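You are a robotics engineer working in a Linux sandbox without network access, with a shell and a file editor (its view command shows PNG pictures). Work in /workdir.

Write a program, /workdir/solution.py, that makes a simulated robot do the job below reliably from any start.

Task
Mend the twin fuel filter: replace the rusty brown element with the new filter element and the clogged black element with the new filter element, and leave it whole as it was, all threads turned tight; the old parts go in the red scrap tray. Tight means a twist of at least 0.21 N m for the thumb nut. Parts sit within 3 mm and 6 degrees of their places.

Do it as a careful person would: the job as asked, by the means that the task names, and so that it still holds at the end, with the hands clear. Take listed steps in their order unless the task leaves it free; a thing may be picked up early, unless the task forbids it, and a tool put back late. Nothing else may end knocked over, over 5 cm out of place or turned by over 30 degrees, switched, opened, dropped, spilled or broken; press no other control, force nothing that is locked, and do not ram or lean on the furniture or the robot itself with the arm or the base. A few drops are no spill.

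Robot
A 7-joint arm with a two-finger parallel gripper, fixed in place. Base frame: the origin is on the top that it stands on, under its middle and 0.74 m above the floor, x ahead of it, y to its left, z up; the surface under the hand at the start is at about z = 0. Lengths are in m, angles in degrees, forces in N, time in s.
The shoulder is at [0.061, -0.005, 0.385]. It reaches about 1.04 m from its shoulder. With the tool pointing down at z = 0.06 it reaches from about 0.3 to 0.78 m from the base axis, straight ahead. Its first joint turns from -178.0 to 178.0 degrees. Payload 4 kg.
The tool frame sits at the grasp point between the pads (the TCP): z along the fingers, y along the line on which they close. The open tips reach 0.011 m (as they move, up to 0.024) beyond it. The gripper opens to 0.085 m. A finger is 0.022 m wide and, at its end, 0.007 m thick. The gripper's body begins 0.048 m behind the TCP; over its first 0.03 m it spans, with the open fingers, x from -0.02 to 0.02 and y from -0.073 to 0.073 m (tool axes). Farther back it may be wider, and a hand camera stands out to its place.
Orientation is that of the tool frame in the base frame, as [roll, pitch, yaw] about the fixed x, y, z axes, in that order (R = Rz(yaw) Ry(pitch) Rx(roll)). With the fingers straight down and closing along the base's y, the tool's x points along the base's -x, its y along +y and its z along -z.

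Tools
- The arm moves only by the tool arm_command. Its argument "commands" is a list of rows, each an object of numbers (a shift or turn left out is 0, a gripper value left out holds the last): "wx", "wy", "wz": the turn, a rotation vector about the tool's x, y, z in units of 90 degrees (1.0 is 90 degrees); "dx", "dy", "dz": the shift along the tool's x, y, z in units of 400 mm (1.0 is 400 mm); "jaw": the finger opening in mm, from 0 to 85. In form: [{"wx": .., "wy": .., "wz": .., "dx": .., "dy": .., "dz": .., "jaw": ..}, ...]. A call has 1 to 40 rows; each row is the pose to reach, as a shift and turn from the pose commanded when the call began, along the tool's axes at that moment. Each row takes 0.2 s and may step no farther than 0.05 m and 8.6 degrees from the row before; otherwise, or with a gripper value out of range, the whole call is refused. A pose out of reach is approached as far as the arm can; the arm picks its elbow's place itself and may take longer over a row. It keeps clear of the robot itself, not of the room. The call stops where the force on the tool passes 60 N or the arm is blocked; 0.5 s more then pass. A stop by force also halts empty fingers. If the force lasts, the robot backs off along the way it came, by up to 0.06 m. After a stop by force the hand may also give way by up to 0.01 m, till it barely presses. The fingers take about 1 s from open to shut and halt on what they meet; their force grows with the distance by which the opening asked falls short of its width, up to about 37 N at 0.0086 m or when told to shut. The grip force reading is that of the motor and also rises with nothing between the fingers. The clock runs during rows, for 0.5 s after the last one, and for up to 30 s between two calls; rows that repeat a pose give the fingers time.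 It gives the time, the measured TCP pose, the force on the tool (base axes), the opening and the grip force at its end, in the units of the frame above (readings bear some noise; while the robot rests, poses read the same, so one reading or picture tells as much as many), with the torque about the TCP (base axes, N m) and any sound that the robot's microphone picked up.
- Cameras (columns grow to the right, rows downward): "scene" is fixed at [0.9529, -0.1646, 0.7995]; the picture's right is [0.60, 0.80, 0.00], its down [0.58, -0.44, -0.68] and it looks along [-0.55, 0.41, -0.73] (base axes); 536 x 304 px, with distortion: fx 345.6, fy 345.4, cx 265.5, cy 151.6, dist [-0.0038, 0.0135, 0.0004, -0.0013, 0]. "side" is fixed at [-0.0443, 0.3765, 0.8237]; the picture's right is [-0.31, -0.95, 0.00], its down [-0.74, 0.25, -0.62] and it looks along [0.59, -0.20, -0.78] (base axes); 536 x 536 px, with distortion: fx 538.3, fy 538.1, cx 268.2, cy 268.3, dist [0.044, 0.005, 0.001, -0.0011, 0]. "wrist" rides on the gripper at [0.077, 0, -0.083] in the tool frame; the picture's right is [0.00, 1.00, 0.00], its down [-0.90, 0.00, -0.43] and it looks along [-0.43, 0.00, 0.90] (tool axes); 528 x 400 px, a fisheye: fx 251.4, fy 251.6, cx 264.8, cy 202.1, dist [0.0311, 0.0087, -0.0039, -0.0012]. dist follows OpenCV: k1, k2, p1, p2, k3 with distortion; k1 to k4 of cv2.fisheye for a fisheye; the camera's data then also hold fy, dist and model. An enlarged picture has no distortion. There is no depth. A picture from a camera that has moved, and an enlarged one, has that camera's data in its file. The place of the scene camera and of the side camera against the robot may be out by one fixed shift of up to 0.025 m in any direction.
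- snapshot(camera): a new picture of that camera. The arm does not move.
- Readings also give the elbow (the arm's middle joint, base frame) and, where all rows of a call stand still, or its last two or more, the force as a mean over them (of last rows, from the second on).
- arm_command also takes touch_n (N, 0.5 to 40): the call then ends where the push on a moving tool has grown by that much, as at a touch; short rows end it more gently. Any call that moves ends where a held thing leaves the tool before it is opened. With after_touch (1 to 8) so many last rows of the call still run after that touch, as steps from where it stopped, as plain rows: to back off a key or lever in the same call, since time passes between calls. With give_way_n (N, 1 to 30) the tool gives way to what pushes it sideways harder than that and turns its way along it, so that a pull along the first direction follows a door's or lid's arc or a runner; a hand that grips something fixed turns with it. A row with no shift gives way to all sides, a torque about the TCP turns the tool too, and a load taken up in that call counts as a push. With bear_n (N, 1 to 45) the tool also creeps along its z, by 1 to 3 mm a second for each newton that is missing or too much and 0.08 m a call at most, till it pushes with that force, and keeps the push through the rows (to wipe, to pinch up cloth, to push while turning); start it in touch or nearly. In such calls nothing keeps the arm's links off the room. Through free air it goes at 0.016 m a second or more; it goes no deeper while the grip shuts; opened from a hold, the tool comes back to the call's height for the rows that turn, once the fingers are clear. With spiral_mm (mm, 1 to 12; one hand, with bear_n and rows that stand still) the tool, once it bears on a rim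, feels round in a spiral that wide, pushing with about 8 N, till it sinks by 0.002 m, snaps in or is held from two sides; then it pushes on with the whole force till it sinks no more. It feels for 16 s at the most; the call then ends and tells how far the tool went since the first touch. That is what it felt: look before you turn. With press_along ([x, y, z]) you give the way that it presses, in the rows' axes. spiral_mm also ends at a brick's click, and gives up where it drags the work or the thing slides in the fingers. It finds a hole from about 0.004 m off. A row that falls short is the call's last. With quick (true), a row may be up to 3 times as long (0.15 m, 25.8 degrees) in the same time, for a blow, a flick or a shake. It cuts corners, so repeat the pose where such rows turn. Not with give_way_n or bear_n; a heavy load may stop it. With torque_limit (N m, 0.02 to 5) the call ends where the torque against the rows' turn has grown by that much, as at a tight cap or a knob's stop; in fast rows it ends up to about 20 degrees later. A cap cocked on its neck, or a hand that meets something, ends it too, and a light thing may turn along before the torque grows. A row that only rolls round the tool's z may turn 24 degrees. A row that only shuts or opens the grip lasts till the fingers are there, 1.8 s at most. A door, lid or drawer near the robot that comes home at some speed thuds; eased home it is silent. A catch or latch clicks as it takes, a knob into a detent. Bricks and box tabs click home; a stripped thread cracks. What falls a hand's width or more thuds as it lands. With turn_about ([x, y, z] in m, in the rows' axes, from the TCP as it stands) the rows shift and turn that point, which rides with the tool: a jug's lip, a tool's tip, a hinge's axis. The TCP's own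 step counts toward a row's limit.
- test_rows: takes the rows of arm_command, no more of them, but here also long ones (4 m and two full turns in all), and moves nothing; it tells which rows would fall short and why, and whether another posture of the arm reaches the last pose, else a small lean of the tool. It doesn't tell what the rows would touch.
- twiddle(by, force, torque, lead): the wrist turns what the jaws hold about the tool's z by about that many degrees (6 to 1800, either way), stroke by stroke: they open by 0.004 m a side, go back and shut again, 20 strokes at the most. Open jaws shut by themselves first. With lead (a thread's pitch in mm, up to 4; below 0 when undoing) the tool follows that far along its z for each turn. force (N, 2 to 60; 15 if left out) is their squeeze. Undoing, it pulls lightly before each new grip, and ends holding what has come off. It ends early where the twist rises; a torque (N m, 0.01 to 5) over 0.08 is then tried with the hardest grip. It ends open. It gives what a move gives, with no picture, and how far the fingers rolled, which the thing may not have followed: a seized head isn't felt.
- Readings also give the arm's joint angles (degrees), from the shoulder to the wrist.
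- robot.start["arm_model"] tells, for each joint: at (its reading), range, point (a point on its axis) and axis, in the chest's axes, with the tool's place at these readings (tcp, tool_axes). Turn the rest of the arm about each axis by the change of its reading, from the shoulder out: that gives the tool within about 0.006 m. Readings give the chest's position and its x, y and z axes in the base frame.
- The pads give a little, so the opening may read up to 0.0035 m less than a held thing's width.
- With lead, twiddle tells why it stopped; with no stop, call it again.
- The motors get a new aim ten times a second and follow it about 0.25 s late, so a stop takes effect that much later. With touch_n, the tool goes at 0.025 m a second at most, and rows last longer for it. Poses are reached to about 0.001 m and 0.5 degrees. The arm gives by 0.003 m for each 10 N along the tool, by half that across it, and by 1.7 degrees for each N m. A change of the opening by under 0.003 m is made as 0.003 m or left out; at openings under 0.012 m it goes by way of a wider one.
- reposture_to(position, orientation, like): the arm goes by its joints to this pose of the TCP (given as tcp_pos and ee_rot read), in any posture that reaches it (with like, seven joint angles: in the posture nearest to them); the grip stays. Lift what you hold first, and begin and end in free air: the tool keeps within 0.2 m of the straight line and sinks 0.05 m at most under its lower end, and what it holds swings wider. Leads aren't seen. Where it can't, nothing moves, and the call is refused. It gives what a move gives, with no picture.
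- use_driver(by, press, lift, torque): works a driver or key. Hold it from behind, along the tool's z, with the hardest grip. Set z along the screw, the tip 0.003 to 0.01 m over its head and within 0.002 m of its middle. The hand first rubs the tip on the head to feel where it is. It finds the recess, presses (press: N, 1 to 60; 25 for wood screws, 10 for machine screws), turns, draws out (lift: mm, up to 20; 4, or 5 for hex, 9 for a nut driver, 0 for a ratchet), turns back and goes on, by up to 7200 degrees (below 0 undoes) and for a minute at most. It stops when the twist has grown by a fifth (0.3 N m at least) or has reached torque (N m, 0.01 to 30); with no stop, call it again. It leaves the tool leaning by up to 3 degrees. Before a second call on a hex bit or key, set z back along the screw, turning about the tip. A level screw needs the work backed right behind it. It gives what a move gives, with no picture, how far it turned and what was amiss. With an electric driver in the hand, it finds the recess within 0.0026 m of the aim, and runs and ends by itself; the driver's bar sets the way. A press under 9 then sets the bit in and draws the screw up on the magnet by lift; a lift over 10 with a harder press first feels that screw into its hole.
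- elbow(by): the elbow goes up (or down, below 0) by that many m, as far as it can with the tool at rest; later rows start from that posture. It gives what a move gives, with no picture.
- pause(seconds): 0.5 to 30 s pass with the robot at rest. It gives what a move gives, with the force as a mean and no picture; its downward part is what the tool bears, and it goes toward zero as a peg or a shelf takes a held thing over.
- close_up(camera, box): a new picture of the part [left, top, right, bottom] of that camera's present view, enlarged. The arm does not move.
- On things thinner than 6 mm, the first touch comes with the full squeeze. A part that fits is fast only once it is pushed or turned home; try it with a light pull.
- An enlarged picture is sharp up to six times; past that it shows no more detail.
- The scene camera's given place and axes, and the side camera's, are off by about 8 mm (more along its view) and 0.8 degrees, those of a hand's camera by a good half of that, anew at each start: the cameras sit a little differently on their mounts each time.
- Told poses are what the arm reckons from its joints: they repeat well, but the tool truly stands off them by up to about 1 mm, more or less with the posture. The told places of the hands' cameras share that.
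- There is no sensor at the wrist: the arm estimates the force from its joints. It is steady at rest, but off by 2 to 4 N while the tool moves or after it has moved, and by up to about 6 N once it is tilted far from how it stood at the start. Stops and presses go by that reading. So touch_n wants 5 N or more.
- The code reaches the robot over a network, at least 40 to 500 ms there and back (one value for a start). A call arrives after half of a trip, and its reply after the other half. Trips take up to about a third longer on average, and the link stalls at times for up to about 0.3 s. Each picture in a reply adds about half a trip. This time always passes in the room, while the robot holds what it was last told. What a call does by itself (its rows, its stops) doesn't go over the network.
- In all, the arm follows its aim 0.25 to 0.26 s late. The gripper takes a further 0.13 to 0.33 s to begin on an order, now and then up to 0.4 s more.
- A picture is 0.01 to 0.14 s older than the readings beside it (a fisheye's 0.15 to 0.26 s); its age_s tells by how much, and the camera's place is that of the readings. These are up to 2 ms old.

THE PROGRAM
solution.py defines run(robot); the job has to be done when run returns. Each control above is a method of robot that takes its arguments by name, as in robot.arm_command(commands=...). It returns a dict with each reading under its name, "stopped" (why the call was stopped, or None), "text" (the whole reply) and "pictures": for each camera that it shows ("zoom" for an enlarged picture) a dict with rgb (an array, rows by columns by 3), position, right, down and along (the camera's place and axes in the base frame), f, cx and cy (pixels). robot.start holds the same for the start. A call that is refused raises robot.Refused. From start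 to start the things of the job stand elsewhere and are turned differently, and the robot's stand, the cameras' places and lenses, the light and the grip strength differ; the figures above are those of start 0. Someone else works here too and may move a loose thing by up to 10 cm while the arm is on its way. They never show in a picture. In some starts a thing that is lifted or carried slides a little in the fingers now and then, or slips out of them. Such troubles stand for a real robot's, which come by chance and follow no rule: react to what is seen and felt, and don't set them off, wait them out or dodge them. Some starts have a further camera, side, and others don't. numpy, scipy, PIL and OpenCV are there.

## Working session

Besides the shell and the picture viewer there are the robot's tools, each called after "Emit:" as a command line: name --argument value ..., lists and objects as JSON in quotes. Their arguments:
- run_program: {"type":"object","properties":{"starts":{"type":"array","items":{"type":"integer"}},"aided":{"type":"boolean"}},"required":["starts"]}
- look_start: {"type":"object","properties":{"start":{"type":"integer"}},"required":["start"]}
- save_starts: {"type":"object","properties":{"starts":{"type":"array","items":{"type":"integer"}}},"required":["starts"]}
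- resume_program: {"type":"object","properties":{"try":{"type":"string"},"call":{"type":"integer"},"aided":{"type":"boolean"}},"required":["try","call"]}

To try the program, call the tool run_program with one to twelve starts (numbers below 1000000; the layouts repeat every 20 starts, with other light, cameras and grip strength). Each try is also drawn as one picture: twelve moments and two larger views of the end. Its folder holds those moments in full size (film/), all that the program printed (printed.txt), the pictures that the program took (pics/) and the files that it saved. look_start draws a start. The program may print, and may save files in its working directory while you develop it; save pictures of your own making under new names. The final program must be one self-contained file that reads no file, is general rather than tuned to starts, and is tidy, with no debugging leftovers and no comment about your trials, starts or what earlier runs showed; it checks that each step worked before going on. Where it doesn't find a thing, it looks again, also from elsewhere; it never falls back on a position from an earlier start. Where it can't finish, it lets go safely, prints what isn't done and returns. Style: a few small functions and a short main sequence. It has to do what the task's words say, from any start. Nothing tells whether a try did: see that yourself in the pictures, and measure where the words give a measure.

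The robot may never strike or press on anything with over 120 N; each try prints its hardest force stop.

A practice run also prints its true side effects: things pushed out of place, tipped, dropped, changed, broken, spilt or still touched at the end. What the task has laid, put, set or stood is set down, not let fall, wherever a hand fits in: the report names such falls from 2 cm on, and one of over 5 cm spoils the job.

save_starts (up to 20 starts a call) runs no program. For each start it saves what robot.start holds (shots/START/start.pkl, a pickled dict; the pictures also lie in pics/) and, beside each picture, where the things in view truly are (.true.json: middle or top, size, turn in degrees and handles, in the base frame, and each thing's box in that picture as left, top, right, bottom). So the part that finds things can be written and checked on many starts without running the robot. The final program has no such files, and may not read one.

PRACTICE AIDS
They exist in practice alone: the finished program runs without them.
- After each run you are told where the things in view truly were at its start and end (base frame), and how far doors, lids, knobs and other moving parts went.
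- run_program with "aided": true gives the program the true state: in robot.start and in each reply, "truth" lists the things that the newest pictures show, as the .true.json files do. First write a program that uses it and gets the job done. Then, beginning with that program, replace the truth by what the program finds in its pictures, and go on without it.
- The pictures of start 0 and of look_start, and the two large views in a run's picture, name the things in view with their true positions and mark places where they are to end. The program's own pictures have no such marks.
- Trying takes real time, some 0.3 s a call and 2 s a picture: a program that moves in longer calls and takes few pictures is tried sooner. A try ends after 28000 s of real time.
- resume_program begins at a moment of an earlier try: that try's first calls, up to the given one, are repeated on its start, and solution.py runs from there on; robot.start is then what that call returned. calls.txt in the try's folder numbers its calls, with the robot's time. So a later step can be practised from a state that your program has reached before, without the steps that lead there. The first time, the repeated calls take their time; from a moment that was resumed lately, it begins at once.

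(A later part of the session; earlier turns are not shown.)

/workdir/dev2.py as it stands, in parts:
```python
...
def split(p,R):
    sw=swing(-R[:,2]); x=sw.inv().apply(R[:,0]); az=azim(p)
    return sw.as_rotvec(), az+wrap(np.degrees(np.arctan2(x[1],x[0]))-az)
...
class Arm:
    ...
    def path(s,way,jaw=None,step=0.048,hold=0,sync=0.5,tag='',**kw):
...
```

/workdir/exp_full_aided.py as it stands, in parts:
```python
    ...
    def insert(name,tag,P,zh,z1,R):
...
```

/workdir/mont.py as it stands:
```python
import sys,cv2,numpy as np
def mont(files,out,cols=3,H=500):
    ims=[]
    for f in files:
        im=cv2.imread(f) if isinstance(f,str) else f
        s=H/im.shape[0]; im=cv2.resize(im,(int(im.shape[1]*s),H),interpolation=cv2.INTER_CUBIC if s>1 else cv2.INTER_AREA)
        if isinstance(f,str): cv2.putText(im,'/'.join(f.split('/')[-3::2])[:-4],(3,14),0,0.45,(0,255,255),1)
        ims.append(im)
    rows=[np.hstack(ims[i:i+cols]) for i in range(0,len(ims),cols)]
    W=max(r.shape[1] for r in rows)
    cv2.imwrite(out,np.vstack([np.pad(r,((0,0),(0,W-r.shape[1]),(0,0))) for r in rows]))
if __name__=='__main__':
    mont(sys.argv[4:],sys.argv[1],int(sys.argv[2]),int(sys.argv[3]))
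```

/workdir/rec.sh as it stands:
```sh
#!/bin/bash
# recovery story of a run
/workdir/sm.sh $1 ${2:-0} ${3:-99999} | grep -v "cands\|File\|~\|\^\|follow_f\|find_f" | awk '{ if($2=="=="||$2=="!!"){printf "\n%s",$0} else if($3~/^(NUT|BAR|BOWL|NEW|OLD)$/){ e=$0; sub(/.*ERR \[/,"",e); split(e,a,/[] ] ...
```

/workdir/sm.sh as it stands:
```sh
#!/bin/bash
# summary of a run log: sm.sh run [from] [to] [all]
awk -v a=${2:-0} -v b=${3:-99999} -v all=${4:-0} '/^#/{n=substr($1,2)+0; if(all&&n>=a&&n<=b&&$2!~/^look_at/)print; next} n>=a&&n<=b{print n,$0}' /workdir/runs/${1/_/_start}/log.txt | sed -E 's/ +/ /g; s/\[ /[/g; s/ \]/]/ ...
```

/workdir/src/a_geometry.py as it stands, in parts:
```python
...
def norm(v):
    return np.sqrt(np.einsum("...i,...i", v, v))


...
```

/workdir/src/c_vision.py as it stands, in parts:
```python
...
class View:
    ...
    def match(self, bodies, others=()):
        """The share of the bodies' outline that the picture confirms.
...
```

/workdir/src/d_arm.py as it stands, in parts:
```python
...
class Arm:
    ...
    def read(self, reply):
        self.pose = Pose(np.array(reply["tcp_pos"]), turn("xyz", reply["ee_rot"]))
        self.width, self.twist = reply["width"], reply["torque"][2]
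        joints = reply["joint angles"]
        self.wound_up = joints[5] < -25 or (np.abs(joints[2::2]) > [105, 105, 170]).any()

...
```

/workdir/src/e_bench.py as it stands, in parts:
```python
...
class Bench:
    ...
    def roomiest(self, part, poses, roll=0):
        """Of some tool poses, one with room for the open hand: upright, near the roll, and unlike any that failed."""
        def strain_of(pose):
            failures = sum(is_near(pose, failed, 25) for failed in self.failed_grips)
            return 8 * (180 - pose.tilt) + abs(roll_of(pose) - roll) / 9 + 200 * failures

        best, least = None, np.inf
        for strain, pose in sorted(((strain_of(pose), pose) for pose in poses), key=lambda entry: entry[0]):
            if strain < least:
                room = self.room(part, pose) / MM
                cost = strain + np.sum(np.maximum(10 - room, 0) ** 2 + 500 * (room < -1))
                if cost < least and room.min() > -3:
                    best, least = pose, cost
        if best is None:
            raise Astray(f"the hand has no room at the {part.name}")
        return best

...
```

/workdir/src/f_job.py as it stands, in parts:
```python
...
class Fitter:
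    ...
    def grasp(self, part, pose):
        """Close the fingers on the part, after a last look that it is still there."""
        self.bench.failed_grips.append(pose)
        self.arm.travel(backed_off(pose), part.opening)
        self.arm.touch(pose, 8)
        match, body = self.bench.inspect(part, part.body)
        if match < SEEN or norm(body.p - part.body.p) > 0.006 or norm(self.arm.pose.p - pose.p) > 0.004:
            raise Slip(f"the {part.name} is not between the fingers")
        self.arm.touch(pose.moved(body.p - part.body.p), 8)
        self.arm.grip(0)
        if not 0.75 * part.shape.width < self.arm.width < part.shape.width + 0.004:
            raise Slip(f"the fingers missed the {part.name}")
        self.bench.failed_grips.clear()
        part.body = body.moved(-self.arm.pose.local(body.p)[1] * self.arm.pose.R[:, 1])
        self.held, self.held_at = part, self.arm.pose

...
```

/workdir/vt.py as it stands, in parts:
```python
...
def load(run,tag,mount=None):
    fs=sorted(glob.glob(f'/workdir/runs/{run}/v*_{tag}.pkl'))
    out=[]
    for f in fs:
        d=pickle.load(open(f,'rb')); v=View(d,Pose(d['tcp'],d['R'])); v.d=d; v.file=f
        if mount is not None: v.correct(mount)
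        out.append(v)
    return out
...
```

```bash
cd /workdir; for s in 18 19 22 25 28 31 36 37; do echo "#### $s"; n=$(./sm.sh 014_$s | grep -m1 '!! Slip \(DEV\|a part\)' | cut -d' ' -f1); ./rec.sh 014_$s $n 99999 170 | grep '!!\|turn_over' | sed 's/the hand has no room at the/NOROOM/; s/ is not between the fingers/ NOTBETWEEN/; s/first //; s/second //; s/thumb //' | awk 'NR<=12{print} {l[NR]=$0} END{if(NR>12){print "..."NR; for(i=(NR-3>12?NR-3:13);i<=NR;i++)print l[i]}}'; done
```

```text
#### 18
163 !! Slip DEV DROP 165 S | 170 s .33 t85X | 171 s .32 t20X | 172 s .24 t20X | 173 s .20 t90X | 174 s .20 t90X | 177 s .27 t90X | 178 s .40 t180X | 179 s .34 t84X | 180 
466 !! Astray NOROOM bowl
476 !! Slip a part slipped from the fingers | 480 l .63 t0 | 483 g .61 t0
486 !! Slip a part slipped from the fingers | 490 l .64 t0 | 493 g .60 t0 | 498 H .63 t0 | 504 l .62 t0
522 !! Astray NOROOM bowl
#### 19
107 !! Slip a part slipped from the fingers | 111 l .57 t0 | 114 g .61 t0
141 !! Slip a part slipped from the fingers | 145 l .56 t0 | 148 g .61 t0
180 !! Slip a part slipped from the fingers | 184 l .60 t0 | 187 g .61 t0
199 !! Slip a part slipped from the fingers 201 S | 206 s .55 t0 | 207 s .60 t0 | 209 l .56 t0 | 212 g .62 t0 | 231 H .55 t0 | 237 l .58 t0
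247 !! Slip DEV DROP 249 S | 254 s .68 t8X | 256 l .68 t0X | 259 g .54 t0X | 264 H .54 t0 | 270 l .62 t0
410 !! Slip DEV DROP 412 S | 417 s .41 t97X | 418 s .28 t90X | 419 s .33 t86X | 420 s .44 t89X | 421 s .28 t20X | 424 s .32 t175X | 425 s .34 t90X | 426 s .23 t90X | 427 
510 !! Astray NOROOM bowl
#### 22
164 !! Slip DEV DROP 166 S | 171 s .56 t0 | 173 l .60 t0 | 176 g .53 t0 | 181 H .52 t0 | 187 l .50 t0
197 !! Slip a part slipped from the fingers | 201 l .63 t0 | 204 g .59 t0 | 209 H .56 t0 | 215 l .59 t0
344 !! Slip DEV DROP 346 S | 351 s .50 t90
351 !! Astray NOROOM nut
#### 25
160 !! Slip DEV DROP 162 S | 167 s .42 t89X | 168 s .20 t90X | 169 s .35 t95X | 170 s .50 t91
170 !! Astray NOROOM bowl
206 !! Astray NOROOM bowl
#### 28
164 !! Slip DEV DROP 166 S | 171 s .52 t0 | 173 l .63 t0 | 176 g .57 t0 | 181 H .53 t0 | 187 l .51 t0
259 !! Slip a part slipped from the fingers 261 S | 266 s .74 t0 | 268 l .74 t0 | 271 g .68 t0 | 276 H .65 t0 | 285 l .68 t0
294 !! Slip a part slipped from the fingers 296 S | 301 s .68 t162 | 303 l .58 t159
303 == turn_over bowl | 306 g .58 t156 | 311 H .54 t179 | 317 l .57 t180
317 == turn_over bowl | 320 g .51 t180
324 !! Trouble the arm was stopped: stopped in row 29: the force on the tool passed its limit at 68 N (the readings are from after the stop); the commanded pose is now th
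#### 31
168 !! Slip DEV DROP 170 S | 175 s .54 t0 | 177 l .63 t0 | 180 g .56 t0 | 185 H .53 t0 | 191 l .63 t0
254 !! Slip a part slipped from the fingers 256 S | 261 s .74 t0 | 263 l .70 t0 | 266 g .12 t0X
266 !! Slip the new element NOTBETWEEN | 270 l .12 t90X 270 S | 275 s .74 t3 | 277 l .69 t3 | 280 g .66 t3 | 285 H .60 t0 | 295 l .66 t0
346 !! Slip a part slipped from the fingers 348 S | 353 s .70 t8 | 355 l .68 t3 | 358 g .59 t2
363 !! Slip DEV DROP 365 S | 370 s .42 t7X | 371 s .30 t3X | 372 s .47 t8X | 374 l .45 t0X | 377 g .41 t0X
377 !! Slip the clamp bar NOTBETWEEN | 381 l .46 t0X | 384 g .40 t0X
384 !! Slip the clamp bar NOTBETWEEN | 388 l .47 t0X | 391 g .39 t0X
391 !! Slip the clamp bar NOTBETWEEN | 395 l .47 t0X | 398 g .36 t0X
398 !! Slip the clamp bar NOTBETWEEN | 402 l .47 t0X | 405 g .39 t0X
405 !! Slip the clamp bar NOTBETWEEN | 409 l .46 t0X | 412 g .36 t0X
412 !! Slip the clamp bar NOTBETWEEN | 416 l .47 t0X | 419 g .39 t0X
419 !! Slip the clamp bar NOTBETWEEN | 423 l .46 t0X | 426 g .37 t0X
...20
454 !! Slip the clamp bar NOTBETWEEN | 458 l .47 t0X | 461 g .40 t0X
461 !! Slip the clamp bar NOTBETWEEN | 465 l .46 t0X | 468 g .39 t0X
468 !! Slip the clamp bar NOTBETWEEN
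470 !! Trouble the clamp bar does not stay in its place
#### 36
146 !! Slip DEV DROP 148 S | 153 s .53 t89 | 155 l .53 t89
155 == turn_over bowl | 158 g .53 t89 | 163 H .54 t89 | 169 l .53 t90
169 == turn_over bowl | 172 g .53 t90 | 177 H .54 t0 | 183 l .61 t0
358 !! Slip DEV DROP 360 S | 365 s .51 t0X | 367 l .48 t176X
367 == turn_over nut | 370 g .52 t180X | 375 H .53 t154 | 381 H .48 t174 | 387 l .51 t0 | 390 g .44 t0
395 !! Slip DEV DROP 397 S | 402 s .57 t0 | 403 s .50 t0 | 405 l .48 t180
405 == turn_over nut | 408 g .51 t180 | 413 H .46 t83
#### 37
156 !! Slip DEV DROP | 160 l .53 t0 | 163 g .47 t0 | 168 H .54 t0 | 174 l .60 t0
260 !! Slip a part slipped from the fingers 262 S | 267 s .63 t180 | 269 l .57 t180
269 == turn_over bowl | 272 g .48 t180 | 277 H .44 t89 | 285 l .57 t90
285 == turn_over bowl | 288 g .48 t90 | 293 H .49 t0 | 301 l .55 t0 | 304 g .55 t0 | 309 H .53 t0 | 320 l .52 t0
372 !! Slip DEV DROP 374 S | 379 s .45 t180 | 380 s .31 t90X | 381 s .28 t93X | 382 s .38 t82X | 383 s .30 t20X | 386 s .49 t0 | 388 l .53 t0 | 391 g .50 t175
394 !! Astray NOROOM nut
```

```bash
cd /workdir && ./sm.sh 014_28 317 326 1 170; ./sm.sh 014_36 404 422 1 150 | cut -c1-150; grep REFUSED runs/014_start36/log.txt; ./sm.sh 014_37 384 397 1 150; for s in 18 19 21 29; do ./sm.sh 014_$s | grep -E "^[0-9]+ (search|locate) " | awk '$4>0.44' | tail -4; done
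```

```text
317 locate BOWL 0.57 [335.2 -201. 17.5] t180.0 y-1.2 d[-0.3 -0.1 0.4] ERR [0.2 1. -0.5] T t180 y-45.0
317 == turn_over first bowl
#318 send<go 18 742.0s p[341.6 -240.7 75.5] r[-179.8,30.1,-80.9] F[1. -1.1 2.8] T-0.03 w74.7 q-23,-36
#319 send<go 2 {'touch_n': 8} 745.1s p[336.2 -211.8 24.6] r[179.9,29.5,-81.1] F[1.9 -1.5 1.7] T0.02 w74.7 q-21,-37
320 grasp BOWL 0.51 [335.3 -199.8 16.7] t180.0 y178.8 d[0.2 1.2 -0.8] ERR [0.3 2.2 -1.3] T t180 y-45.0
#321 send<go 1 {'touch_n': 8} 747.3s p[337.3 -210.2 23.5] r[179.7,30.2,-81.7] F[0.3 -1.3 2.4] T-0.19 w74.7 q-22,-37
#322 send<grip 1 749.5s p[337.2 -210.3 23.4] r[179.8,30.2,-81.6] F[0.3 -1.1 2.6] T-0.18 w55.2 q-22,-37
#323 send<go 4 751.1s p[336.5 -210. 83.5] r[179.7,30.2,-81.6] F[0.8 -0.6 1.] T-0.05 w55.2 q-24,-38
#324 send<go 33 757.7s p[327. -194.1 98.2] r[88.9,53.8,6.2] F[-3.1 -0.2 -2.] T0.34 w55.2 q40,-15 stopped in row 29: the force on the tool passed its limit at 68 N (the re
324 !! Trouble the arm was stopped: stopped in row 29: the force on the tool passed its limit at 68 N (the readings are from after the stop); the commanded pose is now th
#325 send<go 40 764.8s p[332.8 -191.5 275.6] r[105.6,26.0,19.1] F[-2.9 1.3 -3.1] T0.17 w55.2 q-50,-91 out of reach,approached as far as the arm can: row 9 (row 9: joint 4
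325 REFUSED arm_command {'commands': [{'dx': 0.02521719119998191,'dy': 0.016887340482329757,'dz': 0.020953870796283653,'wx': -1.1980648797979703,'wy': 0.77422296007029,'w
325 END
#404 send<go 16 754.4s p[339.4 -210.7 82.5] r[179.8,0.2,-37.0] F[0.3 0.2 -0.8] T0.01 w47.2 q3,8
405 locate NUT 0.48 [338.3 -211. 9.] t180.0 y180.0 d[-2.2 -0.2 4.4] ERR [-0.7 0. 0.] T t180 y-160.0
405 == turn_over first thumb nut
#406 send<go 18 759.4s p[344.9 -251.7 79.7] r[-179.8,30.5,-81.8] F[-0.6 -0.6 0.4] T0.28 w47.2 q12,-8
#407 send<go 2 {'touch_n': 8} 762.4s p[339.8 -223.7 27.3] r[180.0,29.9,-82.2] F[0. -0.9 -0.9] T0.19 w47.2 q9,-6
408 grasp NUT 0.51 [339.4 -212.6 9.2] t180.0 y-180.0 d[1. -1.6 0.2] ERR [0.4 -1.6 0.2] T t180 y-160.0
#409 send<go 1 {'touch_n': 8} 763.9s p[340.8 -224.8 29.1] r[180.0,29.9,-82.2] F[-1.1 -0.3 -0.6] T0.05 w47.2 q10,-6
#410 send<grip 1 765.3s p[340.7 -225.1 29.2] r[180.0,29.9,-82.2] F[-1.3 -0.3 -0.3] T0.05 w27.9 q10,-6
#411 send<go 4 766.7s p[340.9 -224.2 88.3] r[180.0,29.9,-82.2] F[0.3 -1.5 -0.7] T0.24 w27.9 q11,-8
#412 send<go 13 770.0s p[335.8 -191.4 67.2] r[-179.6,-60.4,-82.5] F[1.1 0.8 1.6] T0.32 w27.9 q8,-36
413 H:lower NUT 0.46 [338.2 -213.9 49.8] t83.7 y-171.3 d[-0.3 -2.7 -4.9] ERR [-0.8 -3.9 -1.2] T t90 y-172.0
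#414 send<go 1 771.3s p[336.3 -190.9 67.2] r[179.8,-53.9,-81.9] F[1.5 0.6 0.7] T0.23 w27.9 q8,-37
#415 send<go 2 {'touch_n': 6} 773.7s p[336. -190. 33.1] r[179.8,-54.2,-82.0] F[1.8 1.2 2.] T0.19 w27.9 q8,-40 stopped in row 2: the force on the tool 
#416 send<grip 1 775.2s p[336. -190. 33.1] r[179.8,-54.2,-82.0] F[1.7 0.9 1.6] T0.19 w47.2 q8,-40
#417 send<go 2 776.4s p[329.3 -141.2 68.1] r[179.8,-54.2,-81.9] F[1.1 0.8 1.3] T0.16 w47.2 q4,-32
#418 send<go 6 778.3s p[329.2 -141.7 330.7] r[-179.7,-54.0,-82.5] F[-0.2 0.5 0.8] T0.46 w47.2 q-22,25
418 REFUSED reposture_to {'position': [0.3292,-0.1417,0.33],'orientation': [180,0,-27.761172147317083],'like': [-27.761172147317083,20,0,85,0,75,0]} i
#420 send<grip 1 779.8s p[329.4 -141.6 330.5] r[-179.7,-54.1,-82.5] F[-0.2 0.6 0.7] T0.46 w65.3 q-22,25
#421 send<go 1 780.6s p[331.4 -140.8 359.7] r[-179.7,-54.0,-82.6] F[1. 0.7 1.6] T0.04 w65.3 q-22,33
421 END
REFUSED reposture_to {'position': [0.3292, -0.1417, 0.33], 'orientation': [180, 0, -27.761172147317083], 'like': [-27.761172147317083, 20, 0, 85, 0, 75, 0]} it found no way there; nothing moved
#384 send<go 22 725.6s p[432.3 -27.5 300.2] r[179.9,0.1,60.0] F[1.2 1.2 -0.2] T0.22 w85.1 q-41,47
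385 cands 0.83 [288.3 72.3 16.7] t0.0 y0.0; 0.38 [441.3 -31.7 22.4] t90.0 y141.3; 0.34 [576.1 -151.7 22.4] t90.0 y45.0; 0.31 [426.6 -60.3 56.3] t90.0 
386 search NUT 0.49 [288.6 71.9 17.1] t0.0 y0.0 d[0.3 -0.4 0.4] ERR [-0.4 -0.1 -5.9] T t180 y-151.0
#387 send<go 11 738.1s p[289.1 73.5 95.6] r[-179.6,0.5,17.4] F[-0.2 1.5 -0.3] T0.2 w47.1 q2,-40
388 locate NUT 0.53 [289.4 72.6 18.4] t0.0 y-0.0 d[0.9 0.7 1.3] ERR [0.4 0.6 -4.6] T t180 y-151.0
#389 send<go 1 739.6s p[289.3 73.5 95.8] r[-179.6,0.4,17.4] F[-0.2 1.4 -0.3] T0.2 w47.1 q2,-40
#390 send<go 2 {'touch_n': 8} 743.2s p[289.9 72.8 37.4] r[179.8,0.2,17.4] F[1.2 0.6 0.7] T0.17 w47.1 q-6,19
391 grasp NUT 0.50 [289.4 72.3 23.6] t175.2 y179.9 d[-0.1 -0.4 5.2] ERR [0.4 0.3 0.6] T t180 y-151.0
#392 send<go 1 {'touch_n': 8} 744.6s p[289.4 72.1 41.1] r[-179.8,-0.2,17.7] F[0.1 1.8 -0.5] T0.09 w47.1 q-9,24
#393 send<grip 1 746.0s p[290.3 71.9 41.4] r[-180.0,-0.2,17.8] F[0.3 1.9 -0.6] T0.07 w28.3 q-9,24
#394 send<go 3 748.0s p[289.1 71.4 101.6] r[-180.0,-0.3,17.8] F[1.2 1. -0.3] T0.14 w28.3 q-32,84
394 !! Astray the hand has no room at the first thumb nut
#395 send<go 20 753.4s p[565.6 -267.5 98.4] r[179.2,-5.1,-27.1] F[0.5 0.3 -0.7] T0.09 w28.3 q-46,141
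#396 send<go 5 755.1s p[565.9 -267.2 330.4] r[179.1,-5.1,-27.1] F[0.4 0.7 -0.2] T0.13 w28.3 q-58,153
396 REFUSED reposture_to {'position': [0.5659,-0.2672,0.33],'orientation': [180,0,-27.841563709105124],'like': [-27.841563709105124,20,0,85,0,75,0]} i
396 END
490 locate OLD 0.64 [433.7 254.1 93.1] t0.0 y-0.0 d[0.3 -1.1 -0.9] ERR [-1.3 -0.9 -0.9] T t0 y-7.0
504 locate OLD 0.62 [669. 355.3 45.4] t0.0 y-0.1 d[1.4 0.2 3.7] ERR [-1. -0.7 -0.6] T t0 y-4.0
508 locate OLD 0.58 [525. 255.1 92.9] t0.0 y0.0 d[-0.5 -0.1 -1.1] ERR [-1. 0.1 -1.1] T t0 y0.0
522 locate OLD 0.62 [711.2 307.6 45.3] t0.3 y-44.9 d[1.2 0.3 3.] ERR [-0.8 0.6 -0.7] T t0 y-45.0
400 locate BOWL 0.53 [383.5 254.3 133.9] t0.0 y-89.5 d[0.2 -0.5 0.] ERR [-0.5 0.3 -0.1] T t0 y-89.0
402 locate BOWL 0.55 [479.7 115.7 18.5] t0.1 y-90.1 d[0.1 -0.1 0.3] ERR [-0.3 0.7 0.5] T t0 y-90.0
432 search BOWL 0.51 [661.5 306.8 62.9] t0.0 y0.1 d[-1.7 -4.1 -30.7] ERR [277.5 52.8 -71.1] T t0 y-89.0
510 search BOWL 0.48 [623.7 288.2 34.6] t86.7 y90.3 d[-1.6 2.4 -1.6] ERR [239.7 34.2 -99.4] T t0 y-89.0
295 locate NEW 0.67 [433.3 203.7 93.3] t0.0 y-30.0 d[1. -0.3 0.1] ERR [-0.7 -0.3 -0.7] T t0 y40.0
297 locate NEW 0.72 [224.6 375.5 41.2] t0.0 y-0.0 d[1.4 -2.2 1.5] ERR [-0.4 -1.5 -0.8] T t0 y-89.0
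310 search NEW 0.74 [225.3 375.3 39.7] t0.0 y-0.0 d[3.6 -2.2 1.6] ERR [-1.7 -0.7 -2.3] T t0 y-87.0
312 locate NEW 0.72 [225.9 374.8 41.1] t0.0 y-0.0 d[0.6 -0.5 1.4] ERR [-1.1 -1.2 -0.9] T t0 y-87.0
934 search BOWL 0.51 [531. 197.5 66.1] t180.0 y179.9 d[-5.9 9.4 -15.3] ERR [91. 132.5 48.1] T t0 y30.0
941 search BOWL 0.53 [531.1 197.1 66.3] t180.0 y180.0 d[-8. 8.5 -15.3] ERR [91.1 132.1 48.3] T t0 y30.0
948 search BOWL 0.45 [530.2 197.9 63.3] t180.0 y-180.0 d[-9.2 9.1 -18.1] ERR [90.2 132.9 45.3] T t0 y30.0
950 search BOWL 0.46 [646.6 248.3 37.7] t88.9 y0.1 d[-0.1 1.2 1.7] ERR [206.6 183.3 19.7] T t0 y30.0
```

```bash
cd /workdir && python rv.py my/a.png 4 380 014_22:351 014_25:170 014_31:374,377 014_36:365,367,370,375,381,387 014_37:391 014_19:256
```

```text
(no output)
```

View /workdir/my/a.png

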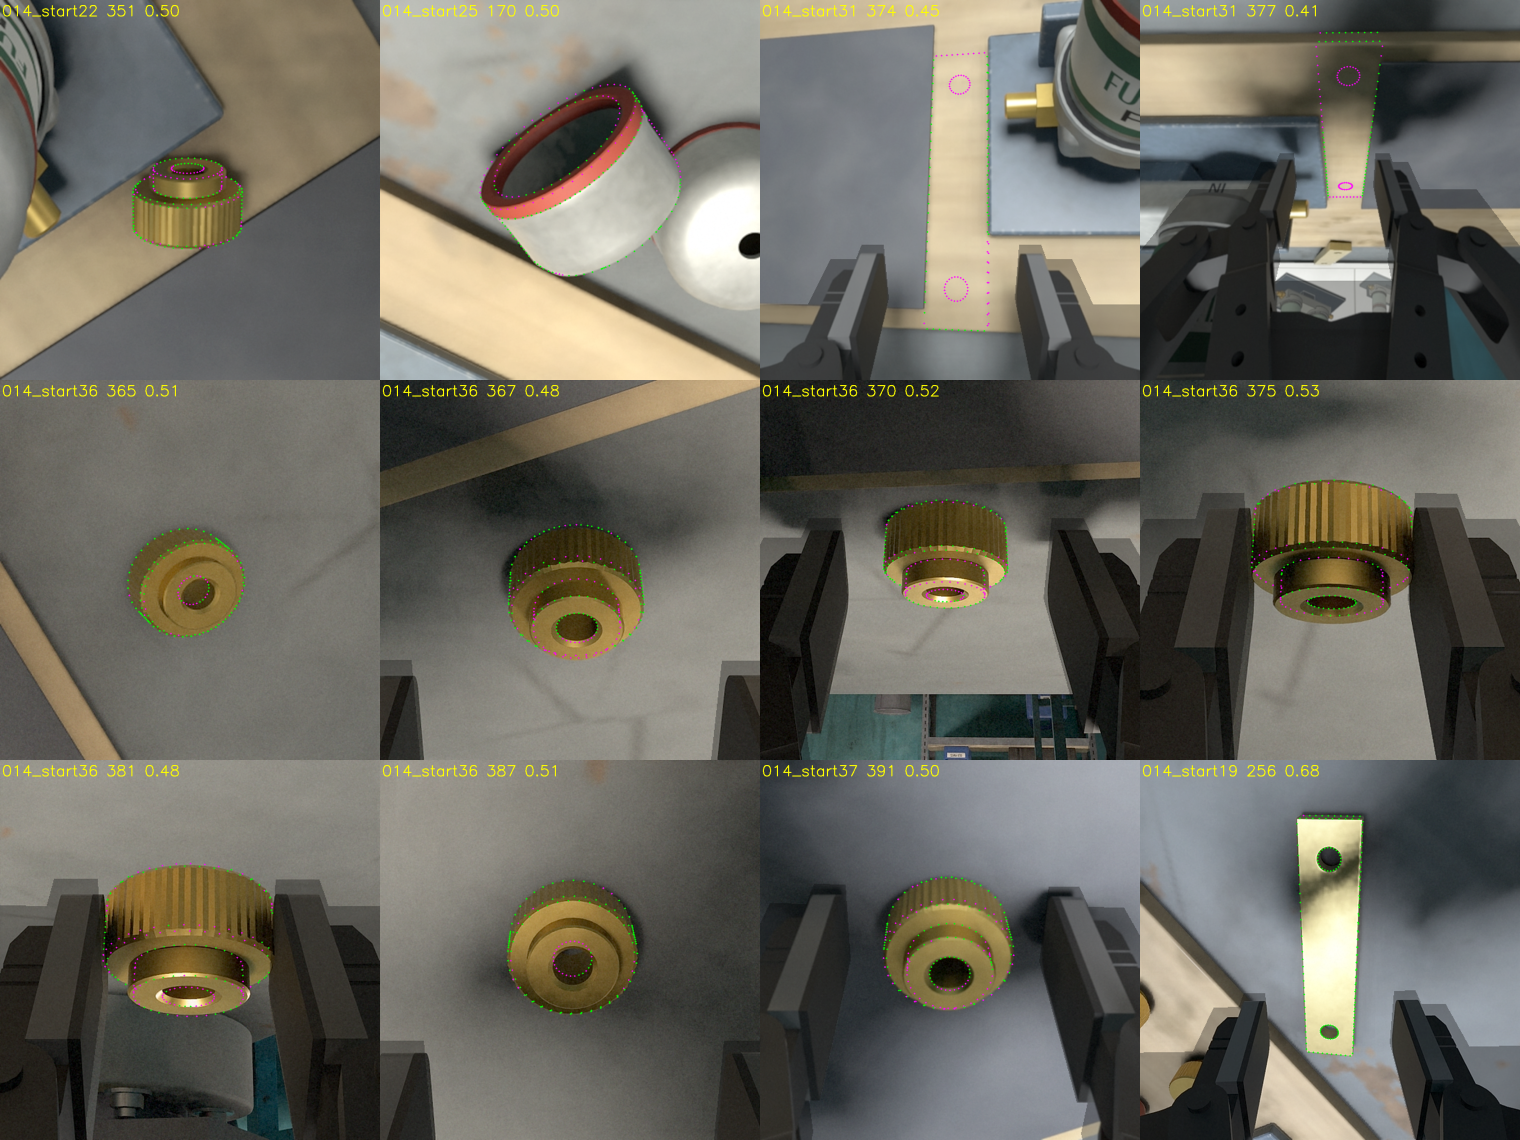

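```bash
cd /workdir && python - <<'E'
import glob,pickle,re,numpy as np
np.set_printoptions(precision=0,suppress=True,linewidth=200)
for d in sorted(glob.glob('runs/01[234]_start*')):
    L=open(d+'/log.txt').read().split('\n'); step=''; out=[]
    for i,l in enumerate(L):
        if l.startswith('==') and 'search' not in l: step=l[3:]
        if 'left the tool' in l or 'DEV DROP' in l:
            n=int(next(x for x in L[i::-1] if x.startswith('#')).split()[0][1:])
            r=pickle.load(open(f'{d}/c{n:04d}.pkl','rb')); p=np.array(r['tcp_pos'])
            res='?'
            for x in L[i:]:
                m=re.match(r'\s+REC inspect<\S+ (\S+) ([\d.]+) \[([^\]]*)\].*ERR \[([^\]]*)\] T tilt (\d+)',x)
                if m and np.linalg.norm(np.array(m.group(4).split(),float))<8:
                    q=np.array(m.group(3).split(),float); res=f'd{np.linalg.norm(q[:2]-p[:2]*1000):.0f} z{q[2]:.0f} t{m.group(5)}'; break
                if x.startswith('==') and 'search' not in x: break
            out.append(f"{'D' if 'DEV' in l else 'R'}:{step.split()[0][:3]} {step.split()[-1][:4]} z{p[2]*1000:.0f}>{res}")
    print(d[5:].replace('start',''),' | '.join(out))
E
python - <<'E'
import glob,cv2,sys
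sys.path.insert(0,'/workdir')
from mont import mont
fs=[sorted(glob.glob(f'/workdir/runs/014_start{s}/film/*'))[-1] for s in (18,19,21,29)]
print(sorted(glob.glob(f'/workdir/runs/014_start18/film/*'))[-4:])
mont(fs,'/workdir/my/a.png',2,480)
E
```

```text
012_0 
012_10 R:fit bowl z96>d4 z17 t0
012_12 
012_16 R:scr elem z239>d23 z43 t0 | R:fit bowl z275>d260 z20 t175 | R:tur bowl z96>d3 z22 t170
012_4 
012_8 
013_21 D:tak nut z99>d121 z169 t0 | D:tak bowl z125>d5 z17 t0 | D:tak bowl z123>d120 z30 t180
013_22 R:tak nut z222>d0 z174 t0 | D:tak nut z222>d0 z174 t0 | D:tak bowl z237>d34 z17 t0 | D:tak bowl z87>d107 z35 t168
013_25 D:tak nut z100>d121 z168 t0 | R:tak nut z276>? | D:tak bowl z124>? | R:scr elem z213>d0 z94 t0 | R:scr elem z275>d196 z30 t0 | D:scr elem z274>d105 z37 t90 | R:tur elem z274>?
013_28 D:tak nut z100>d27 z18 t0 | D:tak bowl z236>d192 z26 t90
014_18 D:tak bowl z86>d42 z34 t114 | R:scr elem z227>d1 z93 t0 | R:scr elem z188>d1 z93 t0
014_19 R:tak nut z220>d1 z176 t0 | R:tak nut z207>d1 z175 t0 | R:tak nut z207>d1 z176 t0 | R:tak nut z274>d50 z18 t0 | D:tak bar z85>d1 z4 t180 | D:fit bowl z225>?
014_21 D:tak bowl z86>d299 z17 t0 | R:fit elem z139>d1 z40 t0 | R:fit elem z139>?
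014_22 D:tak bowl z87>d26 z16 t0 | R:scr elem z254>d1 z93 t0 | D:fit nut z228>d33 z28 t90
014_23 R:tak bowl z274>d24 z133 t0 | D:tak bowl z86>d7 z18 t0 | R:fit elem z127>d73 z28 t90 | D:fit bowl z226>d132 z30 t0 | D:fit bowl z275>d23 z27 t22
014_25 D:tak bowl z87>d63 z30 t90
014_28 D:tak bowl z85>d9 z17 t0 | R:fit elem z87>d15 z27 t0 | R:fit bowl z95>d53 z28 t158
014_29 D:tak bowl z86>?
014_31 D:tak bowl z86>d8 z17 t0 | R:fit elem z143>d13 z43 t0 | R:fit bar z240>d12 z2 t0 | D:fit bar z225>?
014_33 D:tak bowl z85>d43 z20 t180 | D:fit nut z227>d2 z168 t0 | D:fit nut z227>d10 z168 t0
014_36 D:tak bowl z86>d98 z38 t90 | D:fit nut z227>? | D:tur nut z236>d100 z8 t0
014_37 R:tak bowl z221>d1 z134 t0 | D:tak bowl z221>d0 z134 t0 | R:fit bowl z86>d100 z21 t180 | D:fit nut z228>d181 z24 t180
['/workdir/runs/014_start18/film/08_672s.png', '/workdir/runs/014_start18/film/09_879s.png', '/workdir/runs/014_start18/film/10_981s.png', '/workdir/runs/014_start18/film/11_1123s.png']
```

View /workdir/my/a.png

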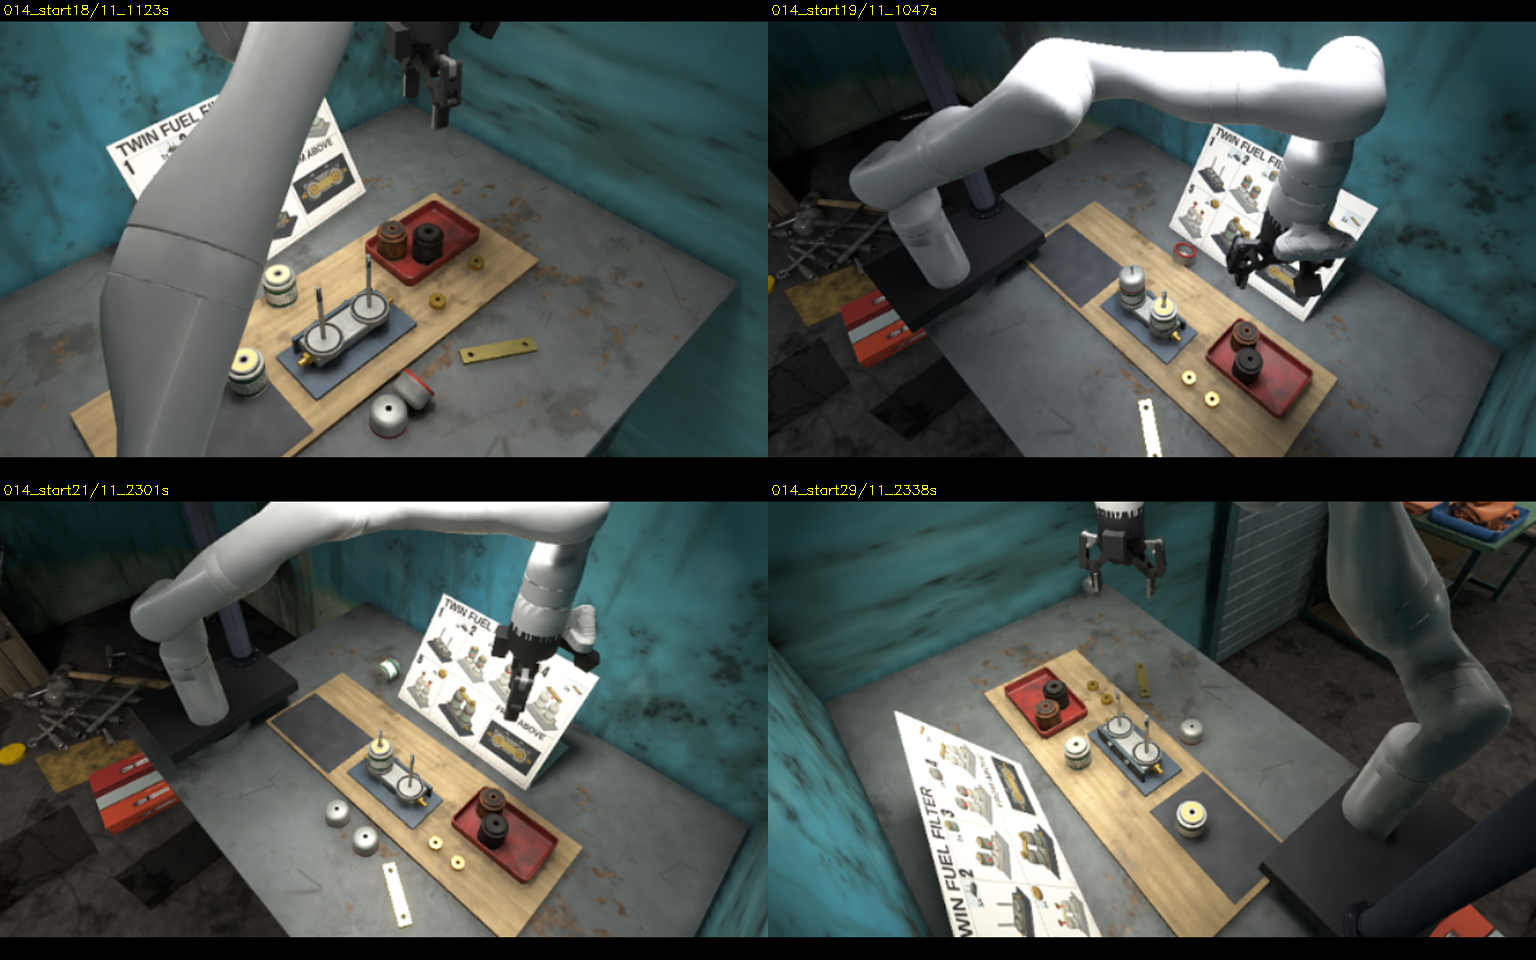

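```bash
cd /workdir && ./sm.sh 014_37 257 261 1 140; ./sm.sh 014_28 291 294 1 140; grep -B2 "left the tool" runs/014_start21/log.txt runs/014_start23/log.txt -h | cut -c1-110; cat > solution.py <<'E'
JAW=0
def show(r):
    print(r['clock'],r['tcp_pos'][2],r['width'],r['finger_force'],r['wrist_force'][2],(r['stopped'] or '')[:45])
def run(robot):
    r=robot.arm_command(commands=[{'jaw':JAW}]); show(r); p=r['tcp_pos']
    for k in range(3):
        r=robot.arm_command(commands=[{'dz':-0.015*i/0.4} for i in range(1,5)]); show(r)
        if r['stopped']: break
    robot.pause(seconds=3)
    for c in ('wrist',):
        for t in robot.snapshot(camera=c)['truth']:
            if ('bowl' in t['name'] or 'new' in t['name']) and t['centre'][2]<0.06: print(t['name'],[round(a-b,3) for a,b in zip(t['centre'][:2],p)],t['tilt'])
E
sed -i 's/JAW=0/JAW=52.5/' solution.py
```

```text
257 grasp BOWL 0.57 [356.8 -193.8 18.] t0.0 y-135.2 d[-0.6 0.4 -0.7] ERR [-0.2 0.2 -0.] T t0 y-135.0
#258 send<go 1 {'touch_n': 8} 503.5s p[357.5 -194.3 26.6] r[180.0,0.0,11.8] F[0.9 0.8 0.3] T0.11 w74.3 q-10,-12
#259 send<grip 1 505.4s p[357.3 -194. 26.6] r[180.0,0.0,11.9] F[0.9 0.5 1.2] T0.13 w55.2 q-10,-11
#260 send<go 4 507.1s p[357.2 -193.8 86.3] r[-180.0,0.2,12.0] F[-0.4 1.8 1.6] T0.18 w36.3 q-24,-3 stopped in row 4: the held thing left the 
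260 !! Slip a part slipped from the fingers
#261 send<grip 1 509.1s p[357.3 -194. 86.3] r[-180.0,0.2,12.0] F[-0.4 1.3 1.4] T0.19 w74.3 q-24,-3
#291 send<go 1 {'touch_n': 8} 679.3s p[356.8 -195.3 25.6] r[179.9,-0.1,11.7] F[-0.2 -0.6 1.6] T-0.12 w74.7 q-31,-32
#292 send<grip 1 681.6s p[356.9 -195.3 25.9] r[179.7,0.0,11.6] F[-0.3 -1.5 0.4] T-0.12 w54.9 q-31,-33
#293 send<go 4 683.3s p[356.1 -195.3 86.2] r[179.7,0.0,11.7] F[-0.8 -1.4 -0.6] T-0.1 w54.9 q-40,-20
#294 send<go 10 684.1s p[356.8 -196.1 95.4] r[179.7,0.0,11.7] F[-1.2 -1.7 -0.3] T-0.05 w31.9 q-42,-18 stopped in row 1: the held thing left 
294 !! Slip a part slipped from the fingers
#301 send<go 1 {'touch_n': 8} 633.6s p[224.7 376.3  79.6] r[179.8, 0.2, 36.4] F[-1.1  0.  -1.7] T0.17 w74.5 q-
#302 send<grip 1  635.8s p[224.6 376.2  79.6] r[179.8, 0.2, 36.4] F[-0.9  0.  -1.5] T0.17 w55.1 q-53,-90
#303 send<go 4  637.1s p[225.1 375.8 138.9] r[179.8, 0.3, 36.4] F[-0.5  1.1 -1.2] T0.18 w43.5 q-60,-85 stopped
--
#316 send<go 1 {'touch_n': 8} 662.3s p[226.6 373.9  78.7] r[179.9, 0.3, 36.1] F[-1.4  0.9  0.4] T0.04 w74.5 q-
#317 send<grip 1  664.4s p[225.8 374.   79.7] r[179.7, 0.2, 36.1] F[-0.7  1.3  0.3] T0.05 w54.8 q-52,-91
#318 send<go 4  665.9s p[226.  374.  139.4] r[179.8, 0.2, 36.1] F[-1.5  0.4  1. ] T0.07 w44.1 q-59,-85 stopped
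--
#141 send<grip 1  363.2s p[384.8 254.4 142.6] r[179.9, -0.1, 38.3] F[ 1.1 -1.1  0.4] T0.14 w55.7 q-41,-41
#142 send<go 4  364.8s p[384.8 253.9 213.8] r[179.9, -0.1, 38.3] F[ 0.8 -0.2 -2.1] T0.12 w55.7 q-49,-35
#143 send<go 22  366.5s p[390.  231.  274.4] r[-179.9, -0.1, 21.6] F[ 0.8 -0.5 -0.5] T0.04 w30.1 q-51,-40 hear
--
#264 send<go 1 {'touch_n': 8} 605.3s p[299.4  95.6  67. ] r[179.6, -0.1, 21.8] F[ 1.8  1.2 -0.8] T0.15 w73.9 q
#265 send<grip 1  607.6s p[299.6  95.5  67.1] r[179.7, 0.2, 21.8] F[1.3 0.1 0. ] T0.1 w55.7 q3,-19
#266 send<go 3  609.5s p[299.2  94.9 127.3] r[179.8, 0.1, 21.7] F[0.7 0.  0.2] T0.07 w37.1 q-5,-19 stopped in 
```

Emit:
resume_program --try "014_start37" --call 258 --aided true

```text
start 37: the program ran to its end; ended at 510 s after 4 calls; force stops 0; side effects: none; picture: runs/015_start37/film.png
truly, at the start (base frame, m): clamp bar middle [0.484, -0.124, 0.155], turned -45.0 degrees; new filter element middle [0.511, 0.007, 0.042], turned -67.0 degrees; filter bowl middle [0.452, -0.091, 0.134], turned -45.0 degrees; new filter element middle [0.337, -0.033, 0.044], turned 110.0 degrees; filter bowl middle [0.517, -0.156, 0.133], turned -45.0 degrees; thumb nut middle [0.452, -0.091, 0.167], turned -45.0 degrees; thumb nut middle [0.517, -0.156, 0.167], turned -45.0 degrees; rusty brown element middle [0.452, -0.091, 0.094], turned -45.0 degrees; clogged black element middle [0.517, -0.156, 0.094], turned -45.0 degrees; scrap top [0.711, -0.244, 0.016], turned -45.0 degrees
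truly, at the end (base frame, m): clamp bar middle [0.485, -0.363, 0.004], turned -75.0 degrees; new filter element middle [0.451, -0.091, 0.094], turned -82.0 degrees; filter bowl middle [0.357, -0.181, 0.018], turned -132.0 degrees; new filter element middle [0.517, -0.156, 0.094], turned 95.0 degrees; filter bowl middle [0.421, -0.259, 0.018], turned -18.0 degrees; thumb nut middle [0.566, -0.268, 0.021], turned -74.0 degrees; thumb nut middle [0.609, -0.311, 0.021], turned -35.0 degrees; rusty brown element middle [0.685, -0.184, 0.046], turned -45.0 degrees; clogged black element middle [0.685, -0.249, 0.046], turned -75.0 degrees; scrap top [0.711, -0.244, 0.016], turned -45.0 degrees; twin filter head middle [0.484, -0.124, 0.095], turned -45.0 degrees; filter board middle [0.513, -0.096, 0.007], turned -45.0 degrees; red scrap tray middle [0.711, -0.244, 0.026], turned -45.0 degrees
504.9 0.0268 0.0552 19.5 0.3 
506.6 0.0866 0.0531 0.1 -0.3 stopped in row 4: the held thing left the too
filter bowl [-0.0, 0.013] 0
filter bowl [0.064, -0.065] 0
```

Emit:
resume_program --try "014_start28" --call 291 --aided true

```text
start 28: the program ran to its end; ended at 688 s after 5 calls; force stops 0; side effects: none; picture: runs/016_start28/film.png
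truly, at the start (base frame, m): clamp bar middle [0.484, -0.124, 0.155], turned -45.0 degrees; new filter element middle [0.33, 0.035, 0.044], turned -52.0 degrees; filter bowl middle [0.452, -0.091, 0.134], turned -45.0 degrees; new filter element middle [0.377, 0.252, 0.038], turned 146.0 degrees; filter bowl middle [0.517, -0.156, 0.134], turned -45.0 degrees; thumb nut middle [0.452, -0.091, 0.167], turned -45.0 degrees; thumb nut middle [0.517, -0.156, 0.167], turned -45.0 degrees; rusty brown element middle [0.452, -0.091, 0.094], turned -45.0 degrees; clogged black element middle [0.517, -0.156, 0.094], turned -45.0 degrees; scrap top [0.711, -0.244, 0.016], turned -45.0 degrees; twin filter head middle [0.484, -0.124, 0.095], turned -45.0 degrees; filter board middle [0.513, -0.096, 0.007], turned -45.0 degrees
truly, at the end (base frame, m): clamp bar middle [0.484, -0.364, 0.004], turned -75.0 degrees; new filter element middle [0.451, -0.091, 0.094], turned -65.0 degrees; filter bowl middle [0.366, -0.237, 0.018], turned -132.0 degrees; new filter element middle [0.517, -0.157, 0.094], turned 155.0 degrees; filter bowl middle [0.421, -0.258, 0.018], turned -17.0 degrees; thumb nut middle [0.566, -0.267, 0.021], turned -145.0 degrees; thumb nut middle [0.609, -0.311, 0.021], turned -103.0 degrees; rusty brown element middle [0.69, -0.19, 0.046], turned -45.0 degrees; clogged black element middle [0.684, -0.251, 0.046], turned -90.0 degrees; scrap top [0.711, -0.244, 0.016], turned -45.0 degrees; twin filter head middle [0.484, -0.124, 0.095], turned -45.0 degrees; filter board middle [0.513, -0.096, 0.007], turned -45.0 degrees; red scrap tray middle [0.711, -0.244, 0.026], turned -45.0 degrees
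681.1 0.0258 0.0549 18.8 0.3 
682.8 0.0865 0.0552 0.1 0.6 
683.6 0.0896 0.0527 0.0 0.2 stopped in row 1: the held thing left the too
filter bowl [0.009, -0.042] 0
filter bowl [0.064, -0.063] 0
```

Emit:
resume_program --try "014_start21" --call 316 --aided true

```text
start 21: the program ran to its end; ended at 669 s after 4 calls; force stops 0; side effects: none; picture: runs/017_start21/film.png
truly, at the start (base frame, m): clamp bar middle [0.48, 0.205, 0.155], turned 0.0 degrees; new filter element middle [0.222, 0.25, 0.044], turned 70.0 degrees; filter bowl middle [0.434, 0.205, 0.134], turned 0.0 degrees; new filter element middle [0.225, 0.377, 0.042], turned -89.0 degrees; filter bowl middle [0.526, 0.205, 0.134], turned 0.0 degrees; thumb nut middle [0.434, 0.205, 0.167], turned 0.0 degrees; thumb nut middle [0.526, 0.205, 0.167], turned 0.0 degrees; rusty brown element middle [0.434, 0.205, 0.094], turned 0.0 degrees; clogged black element middle [0.526, 0.205, 0.094], turned 0.0 degrees; scrap top [0.725, 0.28, 0.016], turned 0.0 degrees
truly, at the end (base frame, m): clamp bar middle [0.651, 0.036, 0.004], turned -30.0 degrees; new filter element middle [0.434, 0.204, 0.094], turned 40.0 degrees; filter bowl middle [0.441, 0.065, 0.018], turned 30.0 degrees; new filter element middle [0.23, 0.397, 0.038], turned -83.0 degrees; filter bowl middle [0.531, 0.065, 0.018], turned -131.0 degrees; thumb nut middle [0.641, 0.16, 0.021], turned -105.0 degrees; thumb nut middle [0.7, 0.16, 0.021], turned 9.0 degrees; rusty brown element middle [0.671, 0.304, 0.046], turned 0.0 degrees; clogged black element middle [0.711, 0.257, 0.046], turned -45.0 degrees; scrap top [0.725, 0.28, 0.016], turned 0.0 degrees; leaflet middle [0.489, 0.519, 0.133],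 turned -2.0 degrees; filter board middle [0.48, 0.245, 0.007], turned 0.0 degrees; twin filter head middle [0.479, 0.204, 0.095], turned 0.0 degrees
663.7 0.0796 0.0548 20.5 0.7 
665.2 0.1398 0.0516 0.0 -2.2 stopped in row 4: the held thing left the too
filter bowl [0.214, -0.309] 0
new filter element [0.004, 0.023] 20
filter bowl [0.304, -0.309] 0
```

Emit:
resume_program --try "014_start23" --call 264 --aided true

```text
start 23: the program ran to its end; ended at 613 s after 4 calls; force stops 0; side effects: none; picture: runs/018_start23/film.png
truly, at the start (base frame, m): clamp bar middle [0.43, 0.255, 0.155], turned 0.0 degrees; new filter element middle [0.196, 0.341, 0.043], turned -38.0 degrees; filter bowl middle [0.384, 0.255, 0.134], turned 0.0 degrees; new filter element middle [0.361, 0.445, 0.038], turned -153.0 degrees; filter bowl middle [0.476, 0.255, 0.134], turned 0.0 degrees; thumb nut middle [0.384, 0.255, 0.167], turned 0.0 degrees; thumb nut middle [0.476, 0.255, 0.167], turned 0.0 degrees; rusty brown element middle [0.384, 0.255, 0.094], turned 0.0 degrees; clogged black element middle [0.476, 0.255, 0.094], turned 0.0 degrees; scrap top [0.675, 0.33, 0.016], turned 0.0 degrees; leaflet middle [0.432, 0.608, 0.133], turned -2.0 degrees; twin filter head middle [0.43, 0.255, 0.095], turned 0.0 degrees; filter board middle [0.43, 0.295, 0.007], turned 0.0 degrees
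truly, at the end (base frame, m): clamp bar middle [0.601, 0.085, 0.004], turned -30.0 degrees; new filter element middle [0.196, 0.341, 0.043], turned -38.0 degrees; filter bowl middle [0.39, 0.115, 0.018], turned -101.0 degrees; new filter element middle [0.306, 0.098, 0.03], turned -165.0 degrees; filter bowl middle [0.48, 0.115, 0.018], turned -90.0 degrees; thumb nut middle [0.59, 0.211, 0.021], turned -38.0 degrees; thumb nut middle [0.651, 0.209, 0.021], turned -54.0 degrees; rusty brown element middle [0.621, 0.354, 0.046], turned 1.0 degrees; clogged black element middle [0.662, 0.307, 0.046], turned -46.0 degrees; scrap top [0.675, 0.33, 0.016], turned 0.0 degrees; twin filter head middle [0.43, 0.255, 0.095], turned 0.0 degrees; filter board middle [0.43, 0.295, 0.007], turned 0.0 degrees
607.1 0.0673 0.0557 17.4 -1.5 
608.9 0.1272 0.0512 0.0 0.0 stopped in row 4: the held thing left the too
new filter element [-0.103, 0.246] 2
filter bowl [0.091, 0.02] 0
new filter element [0.007, 0.003] 0
filter bowl [0.18, 0.02] 0
```

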